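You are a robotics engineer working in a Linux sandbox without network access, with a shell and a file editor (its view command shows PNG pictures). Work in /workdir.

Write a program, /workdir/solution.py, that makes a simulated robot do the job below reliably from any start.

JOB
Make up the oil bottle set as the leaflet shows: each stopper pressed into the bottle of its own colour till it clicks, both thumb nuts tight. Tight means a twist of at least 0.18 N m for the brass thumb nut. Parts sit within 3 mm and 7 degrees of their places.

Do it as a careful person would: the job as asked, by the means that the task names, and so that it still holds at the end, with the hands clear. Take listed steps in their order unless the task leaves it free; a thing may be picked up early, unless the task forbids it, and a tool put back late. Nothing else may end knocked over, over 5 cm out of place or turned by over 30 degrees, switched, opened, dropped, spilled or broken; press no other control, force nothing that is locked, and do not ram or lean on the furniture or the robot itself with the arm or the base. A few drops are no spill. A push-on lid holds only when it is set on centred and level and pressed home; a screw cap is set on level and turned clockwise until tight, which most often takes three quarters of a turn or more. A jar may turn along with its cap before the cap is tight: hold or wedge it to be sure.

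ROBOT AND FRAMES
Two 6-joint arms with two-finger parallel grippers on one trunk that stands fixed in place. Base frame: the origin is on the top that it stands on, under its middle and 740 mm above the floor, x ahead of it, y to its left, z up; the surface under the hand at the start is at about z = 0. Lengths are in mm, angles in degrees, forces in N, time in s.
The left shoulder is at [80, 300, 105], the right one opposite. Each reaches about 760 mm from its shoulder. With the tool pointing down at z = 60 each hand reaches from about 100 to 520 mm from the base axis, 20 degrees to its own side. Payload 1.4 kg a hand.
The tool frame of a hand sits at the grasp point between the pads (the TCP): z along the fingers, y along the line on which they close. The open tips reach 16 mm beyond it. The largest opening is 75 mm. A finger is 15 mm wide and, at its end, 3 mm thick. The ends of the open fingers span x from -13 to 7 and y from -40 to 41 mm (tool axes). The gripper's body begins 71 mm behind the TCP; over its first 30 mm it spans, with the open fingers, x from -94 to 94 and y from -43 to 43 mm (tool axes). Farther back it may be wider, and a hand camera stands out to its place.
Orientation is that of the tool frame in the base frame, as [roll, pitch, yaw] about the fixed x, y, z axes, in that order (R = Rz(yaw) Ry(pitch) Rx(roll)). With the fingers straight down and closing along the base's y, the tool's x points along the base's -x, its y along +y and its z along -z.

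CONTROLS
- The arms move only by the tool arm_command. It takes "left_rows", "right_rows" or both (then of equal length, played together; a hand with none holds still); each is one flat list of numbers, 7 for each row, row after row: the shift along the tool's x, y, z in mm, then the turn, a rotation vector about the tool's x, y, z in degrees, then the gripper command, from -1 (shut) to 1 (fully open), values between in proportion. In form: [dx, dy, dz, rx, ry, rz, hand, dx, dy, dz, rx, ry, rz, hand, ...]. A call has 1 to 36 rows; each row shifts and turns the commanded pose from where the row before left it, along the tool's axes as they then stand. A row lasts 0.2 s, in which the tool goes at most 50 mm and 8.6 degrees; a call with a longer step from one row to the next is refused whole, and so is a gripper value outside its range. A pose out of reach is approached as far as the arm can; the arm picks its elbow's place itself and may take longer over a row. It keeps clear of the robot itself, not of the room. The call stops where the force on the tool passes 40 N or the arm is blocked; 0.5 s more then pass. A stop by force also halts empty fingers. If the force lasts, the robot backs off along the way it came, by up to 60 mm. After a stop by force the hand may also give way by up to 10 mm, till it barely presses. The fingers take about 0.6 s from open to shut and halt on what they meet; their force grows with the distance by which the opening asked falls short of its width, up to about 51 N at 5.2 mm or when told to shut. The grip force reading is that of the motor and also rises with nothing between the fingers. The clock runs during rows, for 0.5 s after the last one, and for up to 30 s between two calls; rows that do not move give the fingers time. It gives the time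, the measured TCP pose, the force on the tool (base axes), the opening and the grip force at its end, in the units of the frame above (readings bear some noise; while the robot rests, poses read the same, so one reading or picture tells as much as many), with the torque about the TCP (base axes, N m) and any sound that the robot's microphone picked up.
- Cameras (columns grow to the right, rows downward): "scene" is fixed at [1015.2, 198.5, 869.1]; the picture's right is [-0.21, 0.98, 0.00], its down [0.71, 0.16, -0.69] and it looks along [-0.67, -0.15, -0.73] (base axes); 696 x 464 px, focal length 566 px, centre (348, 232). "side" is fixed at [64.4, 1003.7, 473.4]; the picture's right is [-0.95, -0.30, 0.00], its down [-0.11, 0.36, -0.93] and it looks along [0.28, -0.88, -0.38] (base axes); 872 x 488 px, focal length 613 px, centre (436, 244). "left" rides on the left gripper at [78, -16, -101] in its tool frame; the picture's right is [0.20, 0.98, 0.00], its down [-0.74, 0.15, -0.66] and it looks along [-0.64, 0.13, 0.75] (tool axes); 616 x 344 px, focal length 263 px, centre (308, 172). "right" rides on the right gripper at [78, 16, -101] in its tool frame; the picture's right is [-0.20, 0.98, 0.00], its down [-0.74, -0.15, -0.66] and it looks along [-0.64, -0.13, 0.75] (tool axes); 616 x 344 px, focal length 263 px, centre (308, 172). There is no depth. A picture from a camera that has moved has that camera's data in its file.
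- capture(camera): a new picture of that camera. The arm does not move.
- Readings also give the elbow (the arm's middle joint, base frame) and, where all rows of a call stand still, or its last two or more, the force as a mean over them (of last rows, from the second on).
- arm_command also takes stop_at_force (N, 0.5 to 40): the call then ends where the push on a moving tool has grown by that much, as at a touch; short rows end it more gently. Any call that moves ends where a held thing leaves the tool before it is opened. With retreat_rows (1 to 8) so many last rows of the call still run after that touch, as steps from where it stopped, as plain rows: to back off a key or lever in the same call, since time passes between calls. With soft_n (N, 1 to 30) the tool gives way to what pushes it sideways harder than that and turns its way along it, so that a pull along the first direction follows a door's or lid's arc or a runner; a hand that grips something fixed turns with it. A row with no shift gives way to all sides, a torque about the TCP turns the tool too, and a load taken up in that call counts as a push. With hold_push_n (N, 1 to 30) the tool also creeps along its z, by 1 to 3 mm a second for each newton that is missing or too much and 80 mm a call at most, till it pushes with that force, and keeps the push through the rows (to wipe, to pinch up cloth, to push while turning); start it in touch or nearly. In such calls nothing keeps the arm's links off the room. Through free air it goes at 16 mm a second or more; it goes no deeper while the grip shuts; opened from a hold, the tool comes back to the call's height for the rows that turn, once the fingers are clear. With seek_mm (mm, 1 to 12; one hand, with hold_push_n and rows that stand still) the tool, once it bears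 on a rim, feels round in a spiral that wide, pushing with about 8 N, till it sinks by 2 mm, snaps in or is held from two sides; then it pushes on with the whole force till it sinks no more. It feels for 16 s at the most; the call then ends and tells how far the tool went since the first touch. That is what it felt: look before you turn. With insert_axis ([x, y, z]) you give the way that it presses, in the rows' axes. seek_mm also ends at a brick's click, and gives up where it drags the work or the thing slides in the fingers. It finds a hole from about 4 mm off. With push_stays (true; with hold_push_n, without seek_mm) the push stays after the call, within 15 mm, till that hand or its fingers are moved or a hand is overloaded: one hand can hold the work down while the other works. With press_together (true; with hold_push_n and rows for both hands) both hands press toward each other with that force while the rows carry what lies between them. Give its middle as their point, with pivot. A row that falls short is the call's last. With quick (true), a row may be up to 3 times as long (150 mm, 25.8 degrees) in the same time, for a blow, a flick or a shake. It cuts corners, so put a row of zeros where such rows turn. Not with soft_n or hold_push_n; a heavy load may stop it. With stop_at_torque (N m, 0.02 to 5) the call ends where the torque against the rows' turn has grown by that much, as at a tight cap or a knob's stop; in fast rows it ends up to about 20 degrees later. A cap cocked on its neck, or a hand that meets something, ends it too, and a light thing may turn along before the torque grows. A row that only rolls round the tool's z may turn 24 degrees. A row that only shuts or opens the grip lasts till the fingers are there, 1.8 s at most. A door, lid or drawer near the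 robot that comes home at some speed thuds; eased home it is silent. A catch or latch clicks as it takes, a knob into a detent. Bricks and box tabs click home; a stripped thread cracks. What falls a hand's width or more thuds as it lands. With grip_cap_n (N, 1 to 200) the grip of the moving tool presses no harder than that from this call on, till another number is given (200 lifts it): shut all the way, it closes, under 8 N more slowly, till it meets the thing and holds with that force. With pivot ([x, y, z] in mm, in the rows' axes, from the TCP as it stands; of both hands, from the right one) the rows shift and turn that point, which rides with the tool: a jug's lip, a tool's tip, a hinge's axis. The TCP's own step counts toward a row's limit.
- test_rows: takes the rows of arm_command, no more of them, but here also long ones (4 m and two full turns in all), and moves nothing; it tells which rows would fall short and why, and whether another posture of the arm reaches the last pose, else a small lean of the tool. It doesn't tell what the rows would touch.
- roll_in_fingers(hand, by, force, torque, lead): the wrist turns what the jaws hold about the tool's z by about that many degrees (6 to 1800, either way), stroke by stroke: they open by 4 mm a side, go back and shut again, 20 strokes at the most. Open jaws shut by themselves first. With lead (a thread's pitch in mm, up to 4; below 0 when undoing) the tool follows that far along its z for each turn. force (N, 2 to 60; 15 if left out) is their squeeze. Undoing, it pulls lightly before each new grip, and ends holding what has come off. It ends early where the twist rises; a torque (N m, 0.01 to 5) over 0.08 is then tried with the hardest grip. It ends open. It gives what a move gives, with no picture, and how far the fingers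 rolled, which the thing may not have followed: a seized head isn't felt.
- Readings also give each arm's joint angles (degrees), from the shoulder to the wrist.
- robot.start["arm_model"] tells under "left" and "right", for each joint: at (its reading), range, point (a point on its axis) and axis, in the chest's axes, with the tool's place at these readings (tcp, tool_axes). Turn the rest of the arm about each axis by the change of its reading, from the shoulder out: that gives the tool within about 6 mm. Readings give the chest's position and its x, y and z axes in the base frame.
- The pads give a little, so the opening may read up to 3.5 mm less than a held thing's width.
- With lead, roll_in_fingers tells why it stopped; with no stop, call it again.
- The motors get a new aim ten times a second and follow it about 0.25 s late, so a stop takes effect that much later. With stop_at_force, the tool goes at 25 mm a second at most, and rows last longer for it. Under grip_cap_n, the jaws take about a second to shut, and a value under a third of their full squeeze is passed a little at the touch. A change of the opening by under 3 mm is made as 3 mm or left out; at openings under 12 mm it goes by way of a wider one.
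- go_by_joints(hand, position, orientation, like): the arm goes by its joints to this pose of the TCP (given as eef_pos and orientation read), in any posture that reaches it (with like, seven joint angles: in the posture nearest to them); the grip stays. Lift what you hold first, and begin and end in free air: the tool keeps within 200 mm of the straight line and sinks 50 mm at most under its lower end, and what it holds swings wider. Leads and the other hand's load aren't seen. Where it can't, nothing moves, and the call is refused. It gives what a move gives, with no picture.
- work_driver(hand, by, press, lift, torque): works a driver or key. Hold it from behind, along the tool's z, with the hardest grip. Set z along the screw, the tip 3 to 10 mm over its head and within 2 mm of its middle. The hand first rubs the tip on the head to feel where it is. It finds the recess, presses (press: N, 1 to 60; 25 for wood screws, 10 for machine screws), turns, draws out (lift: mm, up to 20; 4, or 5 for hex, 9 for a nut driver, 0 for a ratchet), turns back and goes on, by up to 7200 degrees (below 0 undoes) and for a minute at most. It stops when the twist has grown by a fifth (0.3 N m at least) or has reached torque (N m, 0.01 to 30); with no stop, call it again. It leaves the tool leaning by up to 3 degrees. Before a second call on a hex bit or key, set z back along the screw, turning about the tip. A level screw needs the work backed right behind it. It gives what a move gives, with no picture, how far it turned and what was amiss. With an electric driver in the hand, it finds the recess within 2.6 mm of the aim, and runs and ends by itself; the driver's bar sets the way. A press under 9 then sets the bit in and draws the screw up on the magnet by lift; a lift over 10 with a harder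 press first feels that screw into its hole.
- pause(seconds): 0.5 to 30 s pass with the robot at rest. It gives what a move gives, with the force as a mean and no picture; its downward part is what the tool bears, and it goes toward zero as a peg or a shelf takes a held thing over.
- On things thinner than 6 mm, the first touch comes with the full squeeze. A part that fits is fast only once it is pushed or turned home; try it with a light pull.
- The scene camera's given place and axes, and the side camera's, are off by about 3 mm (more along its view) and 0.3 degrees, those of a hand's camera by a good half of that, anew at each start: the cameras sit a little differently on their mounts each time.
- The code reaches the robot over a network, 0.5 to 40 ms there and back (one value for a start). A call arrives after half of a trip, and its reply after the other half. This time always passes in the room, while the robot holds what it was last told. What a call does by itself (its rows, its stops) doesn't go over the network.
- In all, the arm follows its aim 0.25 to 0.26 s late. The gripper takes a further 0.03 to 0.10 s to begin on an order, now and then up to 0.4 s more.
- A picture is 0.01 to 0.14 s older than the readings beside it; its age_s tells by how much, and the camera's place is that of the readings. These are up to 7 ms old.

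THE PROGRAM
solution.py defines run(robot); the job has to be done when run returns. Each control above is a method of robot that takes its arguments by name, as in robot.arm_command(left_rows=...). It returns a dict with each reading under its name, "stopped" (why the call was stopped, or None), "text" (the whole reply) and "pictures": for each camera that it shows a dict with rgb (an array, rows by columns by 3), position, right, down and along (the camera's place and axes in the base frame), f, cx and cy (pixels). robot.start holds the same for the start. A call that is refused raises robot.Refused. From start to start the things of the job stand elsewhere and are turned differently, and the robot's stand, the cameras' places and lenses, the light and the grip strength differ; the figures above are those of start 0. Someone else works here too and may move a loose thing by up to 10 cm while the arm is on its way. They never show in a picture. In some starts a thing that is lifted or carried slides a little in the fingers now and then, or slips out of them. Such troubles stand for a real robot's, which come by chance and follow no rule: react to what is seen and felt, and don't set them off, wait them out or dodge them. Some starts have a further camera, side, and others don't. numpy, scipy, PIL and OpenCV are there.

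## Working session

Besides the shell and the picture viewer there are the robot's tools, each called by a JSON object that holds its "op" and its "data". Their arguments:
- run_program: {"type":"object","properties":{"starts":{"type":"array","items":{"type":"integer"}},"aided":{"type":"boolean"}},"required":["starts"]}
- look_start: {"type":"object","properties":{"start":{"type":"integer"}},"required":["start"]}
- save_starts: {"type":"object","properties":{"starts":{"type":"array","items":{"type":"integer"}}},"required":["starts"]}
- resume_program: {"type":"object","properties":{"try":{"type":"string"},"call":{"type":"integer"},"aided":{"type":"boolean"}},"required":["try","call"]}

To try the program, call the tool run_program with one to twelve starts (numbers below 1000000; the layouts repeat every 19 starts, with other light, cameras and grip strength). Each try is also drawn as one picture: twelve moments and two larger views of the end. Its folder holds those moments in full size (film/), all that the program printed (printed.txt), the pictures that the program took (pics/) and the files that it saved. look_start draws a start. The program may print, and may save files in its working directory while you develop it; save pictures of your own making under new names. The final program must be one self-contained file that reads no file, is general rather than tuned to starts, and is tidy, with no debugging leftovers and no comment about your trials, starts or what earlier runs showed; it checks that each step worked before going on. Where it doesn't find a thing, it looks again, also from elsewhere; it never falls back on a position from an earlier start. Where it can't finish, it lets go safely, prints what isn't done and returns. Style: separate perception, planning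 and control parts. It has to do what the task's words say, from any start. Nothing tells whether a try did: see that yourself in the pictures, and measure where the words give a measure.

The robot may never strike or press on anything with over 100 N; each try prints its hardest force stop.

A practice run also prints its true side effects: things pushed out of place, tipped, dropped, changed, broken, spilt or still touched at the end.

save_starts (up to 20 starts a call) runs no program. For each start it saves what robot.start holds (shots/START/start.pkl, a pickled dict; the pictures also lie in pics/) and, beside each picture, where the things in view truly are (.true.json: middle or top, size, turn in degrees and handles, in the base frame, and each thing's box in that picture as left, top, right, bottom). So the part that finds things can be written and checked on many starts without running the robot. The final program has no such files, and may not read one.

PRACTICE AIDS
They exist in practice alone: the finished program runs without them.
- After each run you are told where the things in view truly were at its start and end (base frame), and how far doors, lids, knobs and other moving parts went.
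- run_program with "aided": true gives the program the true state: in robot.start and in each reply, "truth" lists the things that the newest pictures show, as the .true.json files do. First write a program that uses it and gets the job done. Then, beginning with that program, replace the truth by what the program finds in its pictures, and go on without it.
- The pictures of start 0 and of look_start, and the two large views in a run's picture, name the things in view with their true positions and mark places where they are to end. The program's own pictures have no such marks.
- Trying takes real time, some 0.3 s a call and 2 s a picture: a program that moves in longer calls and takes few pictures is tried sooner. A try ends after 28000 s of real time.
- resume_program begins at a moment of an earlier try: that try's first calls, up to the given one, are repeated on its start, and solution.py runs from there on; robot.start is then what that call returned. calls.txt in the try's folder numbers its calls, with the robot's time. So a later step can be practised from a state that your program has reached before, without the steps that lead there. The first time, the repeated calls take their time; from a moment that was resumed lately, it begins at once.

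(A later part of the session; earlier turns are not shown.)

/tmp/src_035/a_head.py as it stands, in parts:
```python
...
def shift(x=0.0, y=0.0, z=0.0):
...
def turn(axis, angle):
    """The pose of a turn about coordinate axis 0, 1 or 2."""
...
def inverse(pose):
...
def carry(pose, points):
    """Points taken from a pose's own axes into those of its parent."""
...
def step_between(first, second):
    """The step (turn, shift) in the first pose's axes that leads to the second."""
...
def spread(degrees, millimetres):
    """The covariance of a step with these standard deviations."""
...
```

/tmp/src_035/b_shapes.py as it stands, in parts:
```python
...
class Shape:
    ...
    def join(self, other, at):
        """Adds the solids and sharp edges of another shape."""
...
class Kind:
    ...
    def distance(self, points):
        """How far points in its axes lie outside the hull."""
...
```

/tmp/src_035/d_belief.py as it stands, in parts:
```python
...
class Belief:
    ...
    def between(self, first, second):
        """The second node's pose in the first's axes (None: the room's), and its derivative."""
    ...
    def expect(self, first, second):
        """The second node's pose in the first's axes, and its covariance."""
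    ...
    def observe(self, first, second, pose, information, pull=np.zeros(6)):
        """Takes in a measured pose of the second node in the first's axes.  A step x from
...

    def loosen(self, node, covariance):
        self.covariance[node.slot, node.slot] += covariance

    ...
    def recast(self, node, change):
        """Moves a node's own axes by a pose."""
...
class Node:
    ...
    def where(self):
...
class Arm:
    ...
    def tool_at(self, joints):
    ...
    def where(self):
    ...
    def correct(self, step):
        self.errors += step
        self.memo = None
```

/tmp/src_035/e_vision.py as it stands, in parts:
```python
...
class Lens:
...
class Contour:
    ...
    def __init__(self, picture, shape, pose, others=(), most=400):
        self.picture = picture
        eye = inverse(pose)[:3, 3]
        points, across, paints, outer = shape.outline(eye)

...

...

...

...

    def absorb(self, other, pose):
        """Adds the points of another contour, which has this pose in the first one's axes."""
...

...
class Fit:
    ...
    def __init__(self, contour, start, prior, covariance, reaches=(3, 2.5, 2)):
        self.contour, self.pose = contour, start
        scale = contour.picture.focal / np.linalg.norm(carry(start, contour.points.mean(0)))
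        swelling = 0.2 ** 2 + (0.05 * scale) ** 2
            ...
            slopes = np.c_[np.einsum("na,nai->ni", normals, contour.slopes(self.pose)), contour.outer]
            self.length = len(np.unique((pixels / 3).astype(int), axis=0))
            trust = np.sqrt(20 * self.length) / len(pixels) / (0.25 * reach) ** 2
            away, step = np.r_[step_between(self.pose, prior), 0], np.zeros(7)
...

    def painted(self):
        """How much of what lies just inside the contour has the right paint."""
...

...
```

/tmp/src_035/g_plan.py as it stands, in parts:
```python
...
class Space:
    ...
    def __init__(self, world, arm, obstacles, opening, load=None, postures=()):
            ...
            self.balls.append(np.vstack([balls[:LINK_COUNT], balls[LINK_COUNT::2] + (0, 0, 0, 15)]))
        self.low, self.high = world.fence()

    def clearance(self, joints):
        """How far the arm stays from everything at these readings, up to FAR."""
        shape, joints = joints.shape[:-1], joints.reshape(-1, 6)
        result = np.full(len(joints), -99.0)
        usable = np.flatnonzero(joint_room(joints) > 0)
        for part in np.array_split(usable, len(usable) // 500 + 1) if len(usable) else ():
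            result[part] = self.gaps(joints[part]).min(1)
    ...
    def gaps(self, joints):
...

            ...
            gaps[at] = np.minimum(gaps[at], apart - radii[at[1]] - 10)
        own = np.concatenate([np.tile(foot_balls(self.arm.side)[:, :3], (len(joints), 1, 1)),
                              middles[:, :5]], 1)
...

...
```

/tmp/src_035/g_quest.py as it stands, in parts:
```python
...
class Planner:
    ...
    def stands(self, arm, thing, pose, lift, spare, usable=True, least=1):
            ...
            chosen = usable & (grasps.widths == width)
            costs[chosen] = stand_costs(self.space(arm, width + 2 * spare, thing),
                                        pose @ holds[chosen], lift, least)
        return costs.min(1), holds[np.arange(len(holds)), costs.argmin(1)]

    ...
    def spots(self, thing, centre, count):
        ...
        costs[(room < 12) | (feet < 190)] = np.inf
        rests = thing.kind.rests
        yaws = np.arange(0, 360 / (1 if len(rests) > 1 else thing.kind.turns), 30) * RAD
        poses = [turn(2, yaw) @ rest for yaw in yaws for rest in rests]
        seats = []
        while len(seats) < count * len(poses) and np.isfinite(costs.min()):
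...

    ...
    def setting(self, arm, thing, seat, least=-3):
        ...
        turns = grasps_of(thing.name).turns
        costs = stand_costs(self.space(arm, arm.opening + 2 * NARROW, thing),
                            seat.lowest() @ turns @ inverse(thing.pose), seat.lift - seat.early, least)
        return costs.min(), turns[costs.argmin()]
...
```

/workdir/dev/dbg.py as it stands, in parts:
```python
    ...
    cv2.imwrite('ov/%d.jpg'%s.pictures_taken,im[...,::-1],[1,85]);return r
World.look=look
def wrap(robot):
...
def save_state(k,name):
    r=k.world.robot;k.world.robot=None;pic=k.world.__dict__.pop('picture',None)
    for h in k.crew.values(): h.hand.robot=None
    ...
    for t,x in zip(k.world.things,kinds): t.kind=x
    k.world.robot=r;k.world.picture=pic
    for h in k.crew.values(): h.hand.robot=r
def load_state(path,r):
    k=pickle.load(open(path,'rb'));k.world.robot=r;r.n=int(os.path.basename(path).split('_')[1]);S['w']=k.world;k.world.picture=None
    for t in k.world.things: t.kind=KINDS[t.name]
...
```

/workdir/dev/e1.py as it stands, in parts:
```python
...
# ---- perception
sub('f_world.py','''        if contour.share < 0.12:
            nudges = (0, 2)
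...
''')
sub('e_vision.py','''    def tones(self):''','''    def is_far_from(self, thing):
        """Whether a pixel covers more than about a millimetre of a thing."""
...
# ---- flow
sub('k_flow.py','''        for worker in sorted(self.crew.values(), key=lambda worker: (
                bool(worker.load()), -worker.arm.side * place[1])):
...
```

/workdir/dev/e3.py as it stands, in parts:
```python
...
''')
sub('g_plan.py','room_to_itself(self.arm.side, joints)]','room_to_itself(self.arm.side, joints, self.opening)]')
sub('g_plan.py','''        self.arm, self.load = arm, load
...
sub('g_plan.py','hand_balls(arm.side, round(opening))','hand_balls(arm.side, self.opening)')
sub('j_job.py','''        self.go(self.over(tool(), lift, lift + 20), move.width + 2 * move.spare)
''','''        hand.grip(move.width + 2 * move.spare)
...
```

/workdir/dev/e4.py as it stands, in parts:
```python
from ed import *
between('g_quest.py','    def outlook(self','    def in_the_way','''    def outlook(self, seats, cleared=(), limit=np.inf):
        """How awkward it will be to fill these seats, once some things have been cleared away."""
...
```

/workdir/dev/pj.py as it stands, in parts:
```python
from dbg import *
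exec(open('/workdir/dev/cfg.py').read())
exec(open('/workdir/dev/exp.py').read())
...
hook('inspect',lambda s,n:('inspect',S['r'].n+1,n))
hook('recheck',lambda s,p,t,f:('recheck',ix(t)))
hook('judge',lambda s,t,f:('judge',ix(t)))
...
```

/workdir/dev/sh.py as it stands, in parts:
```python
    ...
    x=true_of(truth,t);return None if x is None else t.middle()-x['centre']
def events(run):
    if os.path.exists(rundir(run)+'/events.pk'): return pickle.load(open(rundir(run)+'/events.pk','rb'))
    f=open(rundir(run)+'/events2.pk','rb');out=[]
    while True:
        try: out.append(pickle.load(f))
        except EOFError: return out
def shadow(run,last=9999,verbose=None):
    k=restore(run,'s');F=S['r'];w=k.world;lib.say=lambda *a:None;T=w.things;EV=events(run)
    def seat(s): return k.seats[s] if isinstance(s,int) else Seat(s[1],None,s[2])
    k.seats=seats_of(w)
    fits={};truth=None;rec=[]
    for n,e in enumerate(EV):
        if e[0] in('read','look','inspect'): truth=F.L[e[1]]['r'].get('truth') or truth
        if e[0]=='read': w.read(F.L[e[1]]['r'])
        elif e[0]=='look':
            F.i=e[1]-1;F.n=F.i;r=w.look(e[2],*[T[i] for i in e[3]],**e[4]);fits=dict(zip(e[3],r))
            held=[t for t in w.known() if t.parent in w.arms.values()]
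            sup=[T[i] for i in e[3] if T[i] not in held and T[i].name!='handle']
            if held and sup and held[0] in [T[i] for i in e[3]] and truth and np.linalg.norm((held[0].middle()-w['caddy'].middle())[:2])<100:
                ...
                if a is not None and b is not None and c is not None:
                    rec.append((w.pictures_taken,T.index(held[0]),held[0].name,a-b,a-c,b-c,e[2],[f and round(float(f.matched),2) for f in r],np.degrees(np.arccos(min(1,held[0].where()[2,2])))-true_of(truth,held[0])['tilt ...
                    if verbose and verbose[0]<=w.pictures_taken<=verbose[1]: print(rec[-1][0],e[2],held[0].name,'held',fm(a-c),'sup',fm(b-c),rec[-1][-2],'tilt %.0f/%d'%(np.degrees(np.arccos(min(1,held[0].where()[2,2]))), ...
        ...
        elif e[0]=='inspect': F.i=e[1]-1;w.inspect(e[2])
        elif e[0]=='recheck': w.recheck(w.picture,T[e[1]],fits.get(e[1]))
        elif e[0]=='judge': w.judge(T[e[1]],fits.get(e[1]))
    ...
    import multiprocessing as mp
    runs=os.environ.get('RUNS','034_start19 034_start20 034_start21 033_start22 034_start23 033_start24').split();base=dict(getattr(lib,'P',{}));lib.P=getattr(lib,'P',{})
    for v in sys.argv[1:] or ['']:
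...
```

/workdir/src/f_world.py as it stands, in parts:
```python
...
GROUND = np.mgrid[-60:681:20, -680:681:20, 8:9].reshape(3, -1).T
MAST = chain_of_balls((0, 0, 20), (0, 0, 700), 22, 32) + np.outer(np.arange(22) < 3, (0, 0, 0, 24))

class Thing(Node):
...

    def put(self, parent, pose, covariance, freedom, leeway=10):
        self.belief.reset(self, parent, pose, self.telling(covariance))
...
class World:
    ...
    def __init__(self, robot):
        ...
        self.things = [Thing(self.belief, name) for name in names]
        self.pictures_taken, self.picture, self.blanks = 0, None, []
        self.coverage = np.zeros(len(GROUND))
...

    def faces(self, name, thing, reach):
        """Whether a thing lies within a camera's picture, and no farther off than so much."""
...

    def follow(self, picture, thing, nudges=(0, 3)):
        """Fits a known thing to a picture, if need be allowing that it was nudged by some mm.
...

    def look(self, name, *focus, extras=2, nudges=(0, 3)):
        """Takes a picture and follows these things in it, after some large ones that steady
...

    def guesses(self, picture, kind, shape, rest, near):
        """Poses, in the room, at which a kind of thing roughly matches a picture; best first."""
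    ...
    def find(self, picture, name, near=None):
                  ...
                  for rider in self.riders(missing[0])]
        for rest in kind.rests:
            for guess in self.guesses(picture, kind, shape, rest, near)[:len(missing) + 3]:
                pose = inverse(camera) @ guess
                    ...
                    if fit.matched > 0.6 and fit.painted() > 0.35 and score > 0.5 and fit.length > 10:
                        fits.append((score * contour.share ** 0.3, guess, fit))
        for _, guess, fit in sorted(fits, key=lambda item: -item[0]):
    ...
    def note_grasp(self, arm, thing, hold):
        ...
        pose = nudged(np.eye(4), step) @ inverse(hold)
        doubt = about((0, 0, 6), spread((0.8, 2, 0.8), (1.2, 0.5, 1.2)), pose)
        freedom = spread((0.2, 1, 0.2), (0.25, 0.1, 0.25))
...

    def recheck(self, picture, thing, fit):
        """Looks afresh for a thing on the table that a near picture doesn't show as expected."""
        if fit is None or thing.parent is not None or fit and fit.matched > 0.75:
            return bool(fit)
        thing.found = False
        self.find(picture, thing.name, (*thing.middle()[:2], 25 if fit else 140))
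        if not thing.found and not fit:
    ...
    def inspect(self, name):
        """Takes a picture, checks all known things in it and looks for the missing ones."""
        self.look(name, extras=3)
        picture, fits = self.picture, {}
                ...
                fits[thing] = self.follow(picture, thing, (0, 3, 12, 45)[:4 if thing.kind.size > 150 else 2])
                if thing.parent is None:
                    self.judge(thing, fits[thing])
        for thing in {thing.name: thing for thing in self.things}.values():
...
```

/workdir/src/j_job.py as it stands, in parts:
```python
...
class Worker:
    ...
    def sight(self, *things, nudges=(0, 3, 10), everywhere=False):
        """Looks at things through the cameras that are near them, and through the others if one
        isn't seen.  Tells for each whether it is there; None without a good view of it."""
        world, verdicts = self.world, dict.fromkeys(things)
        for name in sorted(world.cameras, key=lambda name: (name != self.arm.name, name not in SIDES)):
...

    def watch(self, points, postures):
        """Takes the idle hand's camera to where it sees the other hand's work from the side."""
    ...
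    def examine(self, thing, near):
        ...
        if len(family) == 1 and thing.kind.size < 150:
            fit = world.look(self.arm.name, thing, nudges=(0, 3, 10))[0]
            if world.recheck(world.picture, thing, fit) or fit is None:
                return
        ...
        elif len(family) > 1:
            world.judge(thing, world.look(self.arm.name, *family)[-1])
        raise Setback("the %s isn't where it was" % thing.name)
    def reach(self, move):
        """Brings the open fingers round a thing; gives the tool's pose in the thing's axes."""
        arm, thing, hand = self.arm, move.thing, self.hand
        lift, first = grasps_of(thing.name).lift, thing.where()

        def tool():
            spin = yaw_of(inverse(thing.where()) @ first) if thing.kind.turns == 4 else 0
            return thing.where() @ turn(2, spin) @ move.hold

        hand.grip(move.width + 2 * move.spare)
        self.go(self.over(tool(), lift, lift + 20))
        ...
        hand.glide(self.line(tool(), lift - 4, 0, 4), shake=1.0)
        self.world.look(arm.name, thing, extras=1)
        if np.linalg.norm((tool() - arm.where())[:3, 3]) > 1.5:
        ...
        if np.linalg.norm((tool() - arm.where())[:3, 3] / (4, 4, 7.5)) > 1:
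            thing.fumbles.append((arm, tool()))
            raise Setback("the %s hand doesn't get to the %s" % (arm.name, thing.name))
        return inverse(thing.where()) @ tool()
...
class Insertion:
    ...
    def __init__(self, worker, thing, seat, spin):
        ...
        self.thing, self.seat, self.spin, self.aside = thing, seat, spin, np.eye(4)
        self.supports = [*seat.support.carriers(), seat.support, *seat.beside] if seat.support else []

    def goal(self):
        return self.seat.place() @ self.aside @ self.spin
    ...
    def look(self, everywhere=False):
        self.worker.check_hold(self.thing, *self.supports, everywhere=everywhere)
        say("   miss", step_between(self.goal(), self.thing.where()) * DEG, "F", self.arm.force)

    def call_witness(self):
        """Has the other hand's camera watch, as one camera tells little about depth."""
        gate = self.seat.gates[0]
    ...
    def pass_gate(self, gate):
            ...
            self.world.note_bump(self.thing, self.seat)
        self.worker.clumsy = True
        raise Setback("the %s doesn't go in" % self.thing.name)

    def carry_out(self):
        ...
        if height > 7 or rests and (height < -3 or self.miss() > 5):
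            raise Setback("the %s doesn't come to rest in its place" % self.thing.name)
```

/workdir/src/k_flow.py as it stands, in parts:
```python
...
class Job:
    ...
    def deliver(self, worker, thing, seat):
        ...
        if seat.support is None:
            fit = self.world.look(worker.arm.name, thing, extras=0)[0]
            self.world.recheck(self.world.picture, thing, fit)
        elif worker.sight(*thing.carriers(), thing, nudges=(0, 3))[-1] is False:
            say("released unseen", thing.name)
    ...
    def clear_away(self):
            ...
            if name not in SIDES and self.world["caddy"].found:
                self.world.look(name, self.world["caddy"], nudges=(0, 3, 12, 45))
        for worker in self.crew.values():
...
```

```bash
cd /workdir && cat > /tmp/e.py <<'EOF'
import sys; sys.path.insert(0,'/workdir/dev')
from ed import *
between('f_world.py','    def follow(self','    def guesses(self','''    def contour(self, picture, thing, pose):
        """What a picture should show of a thing at a pose in the camera's axes."""
        riders, change = self.riders(thing), pose @ inverse(thing.where())
        others = [(rider.kind, change @ rider.where()) for rider in riders]
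        return Contour(picture, thing.kind.shape, pose, others + self.scenery(picture, [thing, *riders]))

    def view_of(self, picture, thing):
        """A thing's contour where it is expected, or None if the picture shows too little of it."""
        contour = self.contour(picture, thing, self.belief.between(picture.camera, thing)[0])
        if len(contour) < 20:
            return None
        close = np.linalg.norm(carry(contour.pose, contour.points), axis=1).min() < 170
        return contour if contour.share > 0.12 or close and thing.name == "caddy" else None

    def measure(self, contour, thing, nudge):
        """Fits a thing to a picture and takes that in.  Gives the fit, or None if it is poor."""
        picture = contour.picture
        pose, covariance = self.belief.expect(picture.camera, thing)
        if not contour.suits(pose):
            contour = self.contour(picture, thing, pose)
        if len(contour) >= 20:
            start = search(contour, pose, covariance, 1200 + int(60 * nudge))[0]
            if not contour.suits(start):
                contour = self.contour(picture, thing, start)
        if len(contour) < 20:
            return None
        fit = Fit(contour, start, pose, covariance)
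        if fit.merit() < 0.5 or fit.length < 9 + nudge or fit.painted() < 0.15:
            return None
        self.belief.observe(picture.camera, thing, *fit.measurement())
        return fit

    def follow(self, pictures, thing, nudges=(0, 3)):
        """Fits a known thing to pictures of one moment, if need be allowing that it was nudged by
        some mm.  For each picture it gives the fit, False where the thing doesn't show as it
        should, or None without a good view."""
        views = [view for view in (self.view_of(picture, thing) for picture in pictures) if view]
        verdicts = dict.fromkeys(pictures)
        if not views:
            return verdicts
        share, weights = max(view.share for view in views), np.sqrt([view.length() for view in views])
        weights /= weights.sum()
        leeway = np.inf if thing.parent is None else thing.leeway
        if thing.parent and all(view.picture.is_far_from(thing) for view in views):
            leeway = 0
        nudges = sorted({min(nudge, leeway, np.inf if share > 0.12 else 2) for nudge in nudges})
        inertia = 0.12 * weights.max() ** 2 * bool(thing.parent or share < 0.3)
        best = before = self.belief.snapshot()
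        merit, found = 0.5, [None] * len(views)
        for nudge, change, looseness in thing.theories(nudges):
            cost = 0.06 * np.log1p(nudge) + 0.05 * (change is not None) + inertia * bool(nudge)
            if merit + cost > 0.9 or merit > 0.78 - inertia:
                continue
            if change is not None:
                self.belief.recast(thing, change)
            self.belief.loosen(thing, thing.freedom * (nudge ** 2 + 0.003) + looseness)
            fits = [self.measure(view, thing, nudge) for view in views]
            worth = weights @ [fit.merit() if fit else 0.35 for fit in fits] - cost
            if any(fits) and (worth > merit or not cost):
                best, merit, found = self.belief.snapshot(), max(worth, merit), fits
            self.belief.restore(before)
        self.belief.restore(best)
        for view, fit in zip(views, found):
            verdicts[view.picture] = fit or (False if view.share > 0.45 else None)
        return verdicts

    def steady(self, picture, but, count):
        """Steadies a camera's pose by some large things that stand in its picture."""
        self.register(picture)
        back, sizes = inverse(picture.camera.where()), {}
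        for thing in self.known():
            points = carry(back @ thing.where(), (thing.kind.bounds + thing.kind.middle) / 2)
            if thing not in but and thing.parent is None and thing.name != "leaflet":
                sizes[thing] = picture.shows(points).mean() * thing.kind.size / np.linalg.norm(points[0])
        for thing in sorted(sizes, key=sizes.get, reverse=True)[:count]:
            if sizes[thing] > 0.1:
                self.follow([picture], thing, (0,))

    def look(self, names, *focus, extras=2, nudges=(0, 3)):
        """Takes pictures with these cameras and follows some things in them.  Gives for each thing
        its best fit, False if it is missing, or None if no camera has a good view of it."""
        self.pictures, verdicts = [self.photograph(name) for name in names], {}
        for picture in self.pictures:
            self.steady(picture, focus, extras)
        for thing in focus:
            base = verdicts.get((thing.carriers() or [None])[0], dict.fromkeys(self.pictures, True))
            verdicts[thing] = self.follow(
                [picture for picture, fit in base.items()
                 if fit or fit is None and not picture.is_far_from(thing)], thing, nudges)
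        self.verdicts = verdicts
        return [max(fits.values(), key=lambda fit: fit.matched if fit else -(fit is None), default=None)
                for fits in verdicts.values()]

''')
sub('f_world.py','''    def put(self, parent''','''    def theories(self, nudges):
        """What may have become of it: by how many mm it was nudged, how it turned in its own axes
        (or None), and the covariance of that turn."""
        theories = [(nudge, None, 0) for nudge in nudges]
        if self.kind.turns == 4 and self.where()[2, 2] > 0.7 and not self.carriers() and nudges[-1]:
            theories += [(nudges[-1] / 2, turn(2, angle * RAD), spread((0, 0, 7), 0))
                         for angle in (15, -15, 30, -30, 45)]
        if self.kind.turns == 24 and isinstance(self.parent, Arm) and nudges[-1]:
            pads = inverse(self.pose) @ shift(*PADS)
            theories += [(0.7, pads @ turn(1, angle * RAD) @ inverse(pads),
                          about(PADS, spread((0, 5, 0), (0.7, 0, 0.7)), self.pose))
                         for angle in (12, -12, 24, -24)]
        return theories

    def put(self, parent''')
sub('f_world.py','MAST = chain','PADS = (0, 0, 6)\nMAST = chain')
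sub('f_world.py','about((0, 0, 6),','about(PADS,',0)
sub('f_world.py','self.pictures_taken, self.picture, self.blanks = 0, None, []','self.pictures_taken, self.pictures, self.blanks = 0, [], []')
between('f_world.py','        self.look(name, extras=3)','                if thing.parent is None:\n                    self.judge','''        self.look([name], extras=3)
        picture, fits = self.pictures[0], {}
        for thing in self.known():
            if all(fits.get(carrier) for carrier in thing.carriers()[:1]):
                nudges = (0, 3, 12, 45) if thing.kind.size > 150 else (0, 3)
                fits[thing] = self.follow([picture], thing, nudges)[picture]
''')
between('f_world.py','    def recheck(self','        if fit is None or','''    def recheck(self, name, thing, extras=2):
        """Looks at a thing on the table from near, and afresh round it if it doesn't show as it
        should.  Tells whether it is found; None without a good view."""
        fit = self.look([name], thing, extras=extras, nudges=(0, 3, 10))[0]
''')
sub('f_world.py','''        if fit is None or thing.parent is not None or fit and fit.matched > 0.75:
            return bool(fit)
''','''        if fit is None or fit and fit.matched > 0.75:
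            return fit and True
''')
sub('f_world.py',"self.find(picture, thing.name, (*thing","self.find(self.pictures[0], thing.name, (*thing")
sub('f_world.py','''        for rest in kind.rests:
            for guess''','''        for rest, odds in zip(kind.rests, (1, 0.85, 0.85, 0.85)):
            for guess''')
sub('f_world.py',"fits.append((score * contour.share ** 0.3, guess, fit))","fits.append((odds * score * contour.share ** 0.3, guess, fit))")
sub('e_vision.py','''        self.picture = picture
        eye =''','''        self.picture, self.pose = picture, pose
        eye =''')
sub('e_vision.py','''    def absorb(self''','''    def length(self):
        """Its length in the picture, in stretches of three pixels."""
        return len(np.unique((self.drawn(self.pose)[0] / 3).astype(int), axis=0))

    def suits(self, pose):
        """Whether another pose is so like its own that the same edges show."""
        return (np.abs(self.drawn(pose)[0] - self.drawn(self.pose)[0]).max() < 4
                and np.abs(step_between(self.pose, pose)[:3]).max() < 6 * RAD)

    def absorb(self''')
sub('e_vision.py',"        self.contour, self.pose = contour, start\n","        self.contour, self.pose, self.length = contour, start, contour.length()\n")
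sub('e_vision.py',"            self.length = len(np.unique((pixels / 3).astype(int), axis=0))\n","")
sub('e_vision.py','''    def painted(self):''','''    def merit(self):
        return self.matched - 0.006 * self.surprise

    def painted(self):''')
sub('d_belief.py','''    def loosen(self''','''    def snapshot(self):
        return self.covariance.copy(), [dict(vars(node)) for node in self.nodes]

    def restore(self, snapshot):
        self.covariance = snapshot[0].copy()
        for node, state in zip(self.nodes, snapshot[1]):
            vars(node).update(state)

    def loosen(self''')
sub('d_belief.py','''        self.errors += step
        self.memo = None''','''        self.errors, self.memo = self.errors + step, None''')
between('j_job.py','        world, verdicts = self.world, dict','    def watch','''        world, own = self.world, self.arm.name
        names = [name for name in world.cameras if name != own and world.faces(name, things[-1])]
        near = [own] + [name for name in names if everywhere or world.faces(name, things[-1], 420)]
        far, extras = [name for name in names if name not in near], max(0, 3 - len(things))
        fits = world.look(near, *things, extras=extras, nudges=nudges)
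        if far and not all(fits):
            others = world.look(far, *things, extras=extras, nudges=nudges)
            fits = [fit if fit or other is None else other for fit, other in zip(fits, others)]
        return fits

''')
sub('j_job.py','''isn't seen.  Tells for each whether it is there; None without a good view of it."""''','''isn't seen.  Gives for each a fit, False if it is missing, or None without a good view."""''')
sub('f_world.py','def faces(self, name, thing, reach):','def faces(self, name, thing, reach=np.inf):')
sub('j_job.py','''            fit = world.look(self.arm.name, thing, nudges=(0, 3, 10))[0]
            if world.recheck(world.picture, thing, fit) or fit is None:''','''            if world.recheck(self.arm.name, thing) is not False:''')
sub('j_job.py','world.look(self.arm.name, *family)','world.look([self.arm.name], *family)')
sub('j_job.py','self.world.look(arm.name, thing, extras=1)','self.world.look([arm.name], thing, extras=1)')
sub('k_flow.py','''            fit = self.world.look(worker.arm.name, thing, extras=0)[0]
            self.world.recheck(self.world.picture, thing, fit)
''','''            self.world.recheck(worker.arm.name, thing, 0)
''')
sub('k_flow.py','self.world.look(name, self.world["caddy"]','self.world.look([name], self.world["caddy"]')
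# insertion: replan after a big turn in the fingers
sub('j_job.py','''        say("   miss", step_between(self.goal(), self.thing.where()) * DEG, "F", self.arm.force)
''','''        say("   miss", step_between(self.goal(), self.thing.where()) * DEG, "F", self.arm.force)
        if self.seat.support and np.linalg.norm(step_between(self.planned, self.tool())[:3]) > 9 * RAD:
            raise Setback("the %s has turned in the fingers" % self.thing.name)
''')
sub('j_job.py','''*seat.beside] if seat.support else []
''','''*seat.beside] if seat.support else []
        self.planned = self.tool()
''')
sub('j_job.py','''            raise Setback("the %s doesn't come to rest''','''            self.worker.clumsy = True
            raise Setback("the %s doesn't come to rest''')
sub('j_job.py','''            thing.fumbles.append((arm, tool()))
            raise Setback("the %s hand doesn't get''','''            raise Setback("the %s hand doesn't get''')
sub('j_job.py','''        """Brings the open fingers round a thing; gives the tool's pose in the thing's axes."""
''','''        """Brings the open fingers round a thing; gives the tool's pose in the thing's axes."""
        try:
            return self.approach(move)
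        except Setback:
            move.thing.fumbles.append((self.arm, move.thing.where() @ move.hold))
            raise

    def approach(self, move):
''')
# the arm's links keep clear of the thing that the hand works on
sub('g_plan.py','''        own = np.concatenate([np.tile(foot''','''        if self.work:
            kind, pose = self.work
            pose = self.arm.tool_at(joints) @ pose if self.load else pose
            apart = kind.distance(carry(inverse(pose), middles[:, :LINK_COUNT])) - radii[:LINK_COUNT]
            gaps[:, :LINK_COUNT] = np.minimum(gaps[:, :LINK_COUNT], apart)
        own = np.concatenate([np.tile(foot''')
sub('g_plan.py','''        self.low, self.high = world.fence()
''','''        self.low, self.high = world.fence()
        self.work = load if load and load[0].size > 150 else None

    def around(self, kind, pose):
        """From now on the arm's links keep clear of a thing that the hand is to hold there."""
        self.work = (kind, pose) if kind.size > 150 else None
        return self
''')
sub('g_quest.py','''            costs[chosen] = stand_costs(self.space(arm, width + 2 * spare, thing),
                                        pose @ holds[chosen], lift, least)''','''            space = self.space(arm, width + 2 * spare, thing).around(thing.kind, pose)
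            costs[chosen] = stand_costs(space, pose @ holds[chosen], lift, least)''')
sub('g_quest.py','''        costs = stand_costs(self.space(arm, arm.opening + 2 * NARROW, thing),
                            seat.lowest()''','''        space = self.space(arm, arm.opening + 2 * NARROW, thing).around(thing.kind, seat.lowest())
        costs = stand_costs(space, seat.lowest()''')
sub('g_quest.py','''        rests = thing.kind.rests
        yaws = np.arange(0, 360 / (1 if len(rests) > 1 else thing.kind.turns), 30) * RAD
        poses = [turn(2, yaw) @ rest for yaw in yaws for rest in rests]
''','''        rest = thing.kind.rests[0]
        poses = turn(2, np.arange(0, 360 / (thing.kind.turns if rest[2, 2] > 0.99 else 1), 30) * RAD) @ rest
''')
# dev
between('/workdir/dev/dbg.py','def look(s','World.look=look','''def look(s,names,*focus,**k):
    S['w']=s;r=_look(s,names,*focus,**k);os.makedirs('ov',exist_ok=True)
    for i,p in enumerate(s.pictures):
        it=[];n=s.pictures_taken-len(names)+1+i;R=[s.verdicts[t].get(p) for t in focus]
        for t,f in zip(focus,R):
            T=s.belief.between(p.camera,t)[0];it.append((Contour(p,t.kind.shape,T,s.scenery(p,[t])),T,(0,255,255) if f else (255,0,0)))
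        im=overlay(p,it,2);cv2.putText(im,'p%d '%n+' '.join('%s %s'%(t.name,'%.2f'%f.matched if f else f) for t,f in zip(focus,R)),(5,22),0,.7,(255,255,0),2)
        cv2.imwrite('ov/%d.jpg'%n,im[...,::-1],[1,85])
    return r
''')
sub('/workdir/dev/dbg.py',"pic=k.world.__dict__.pop('picture',None)","pic=k.world.pictures;k.world.pictures=[];k.world.verdicts={}")
sub('/workdir/dev/dbg.py',"k.world.picture=pic","k.world.pictures=pic")
sub('/workdir/dev/dbg.py',"k.world.picture=None","k.world.pictures=[]")
sub('/workdir/dev/pj.py',"hook('recheck',lambda s,p,t,f:('recheck',ix(t)))","hook('recheck',lambda s,n,t,*a:('recheck2',S['r'].n+1,n,ix(t),a))")
between('/workdir/dev/sh.py',"def events(run)","def shadow(",'''def events(run):
    if os.path.exists(rundir(run)+'/events.pk'): E=pickle.load(open(rundir(run)+'/events.pk','rb'))
    else:
        f=open(rundir(run)+'/events2.pk','rb');E=[]
        while True:
            try: E.append(pickle.load(f))
            except EOFError: break
    out=[]
    for e in E:
        if e[0]=='look' and isinstance(e[2],str):
            p=out[-1] if out else 'x'
            if p[0]=='look' and p[3]==e[3] and e[2] not in p[2] and e[1]==p[1]+len(p[2]) and e[3]: p[2].append(e[2]);continue
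            e=('look',e[1],[e[2]],e[3],e[4])
        if e[0]=='recheck':
            p=out.pop();e=('recheck2',p[1],p[2][0],e[1],(p[4].get('extras',2),))
        out.append(e)
    return out
''')
sub('/workdir/dev/sh.py',"        elif e[0]=='recheck': w.recheck(w.picture,T[e[1]],fits.get(e[1]))","        elif e[0]=='recheck2': F.i=e[1]-1;w.recheck(e[2],T[e[3]],*e[4])")
sub('/workdir/dev/sh.py',"a-c,b-c,e[2],","a-c,b-c,e[2][0],")
sub('/workdir/dev/sh.py',"LAST={","LAST={'035_start27':400,")
sub('/workdir/dev/sh.py',"'034_start19 034_start20 034_start21 033_start22 034_start23 033_start24'","'035_start21 035_start25 035_start26 035_start27'")
EOF
python /tmp/e.py; cd dev; time V='.' python sh.py ""
```

```text
 => mean 0.82 max 1.14 z 0.57 worst [2.  2.1 2.5 3.3] bot 1.01 col 0.61 div 0.67 han 0.67 nut 1.12 sto 0.84
   21 paldiv 0.7/0.8 z+0.6 dardiv 0.9/1.2 z-0.1 blabot 1.7/1.9 z-0.7 grebot 1.5/1.8 z+0.7 blubot 0.8/1.0 z-1.5 whibot 1.0/1.7 z+0.9 col 1.7/2.0 z+0.6 col 0.5/0.9 z+0.4 col 0.6/0.8 z+0.7 col 0.7/0.9 z+0.2 blasto 1.3/1.6 z+0.7 t-1 gresto 0.9/1.6 z+0.5 t+2 blusto 0.2/0.2 z+0.5 t-1 han 0.8/0.9 z+0.2 nut 1.2/1.6 z+0.2 nut 1.6/3.3 z+0.6
   25 paldiv 0.5/0.7 z+0.4 dardiv 0.8/1.0 z+0.3 blabot 1.5/1.9 z+0.3 grebot 0.5/0.7 z-0.2 blubot 0.8/1.4 z+0.1 whibot 0.5/0.7 z+0.8 col 0.5/0.7 z+0.7 col 0.3/0.7 z+0.8 col 0.6/0.8 z+0.6 col 0.5/0.7 z+0.0 blasto 0.7/1.3 z+0.8 t-1 gresto 1.2/2.1 z+0.9 t-2 han 0.5/0.6 z+0.4 nut 1.1/1.4 z+0.1 nut 1.1/1.4 z+1.7
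   26 paldiv 0.7/1.0 z-0.4 dardiv 0.8/1.0 z+0.0 blabot 1.0/1.2 z-0.3 grebot 1.5/1.8 z+0.2 blubot 2.1/2.5 z+1.9 whibot 0.4/0.8 z+0.4 col 0.7/0.8 z+0.4 col 0.7/0.9 z+0.1 col 0.4/0.9 z+0.1 col 0.5/0.7 z+1.0 blasto 0.7/0.9 z-0.1 t-1 gresto 0.7/1.3 z+0.4 t+3 han 0.7/0.9 z+0.1 nut 1.2/1.5 z+1.2 nut 0.5/0.7 z+0.5
   27 paldiv 0.4/0.6 z+0.1 dardiv 0.5/0.6 z+0.1 blabot 0.9/1.3 z-0.3 grebot 0.6/1.2 z+0.5 blubot 0.5/0.8 z+0.1 whibot 0.8/1.0 z+0.5 col 0.9/1.0 z+0.3 col 0.5/0.9 z-0.1 col 0.2/0.4 z+0.5 col 0.2/0.4 z+0.4 blasto 1.2/1.5 z+0.8 t-1 gresto 1.1/1.2 z+1.0 t-1 whisto 0.6/1.0 z+0.5 t+1
real	1m32.495s
user	2m45.142s
sys	0m1.656s
```

```bash
cd /workdir && ls && wc -l src/*.py && cat solution.py && cat dev/cfg.py && ls runs | tail -8
```

```text
dev
pics
runs
shots
solution.py
src
start0
v
   110 src/a_head.py
   326 src/b_shapes.py
   150 src/c_arm.py
   189 src/d_belief.py
   331 src/e_vision.py
   460 src/f_world.py
   163 src/g_plan.py
   434 src/g_quest.py
   116 src/h_control.py
   364 src/j_job.py
   254 src/k_flow.py
  2897 total
import sys; sys.path.insert(0,'/workdir/dev')
from pj import run
MOVE=True;STEPS=None
034_start19
034_start20
034_start21
034_start23
035_start21
035_start25
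035_start26
035_start27
```

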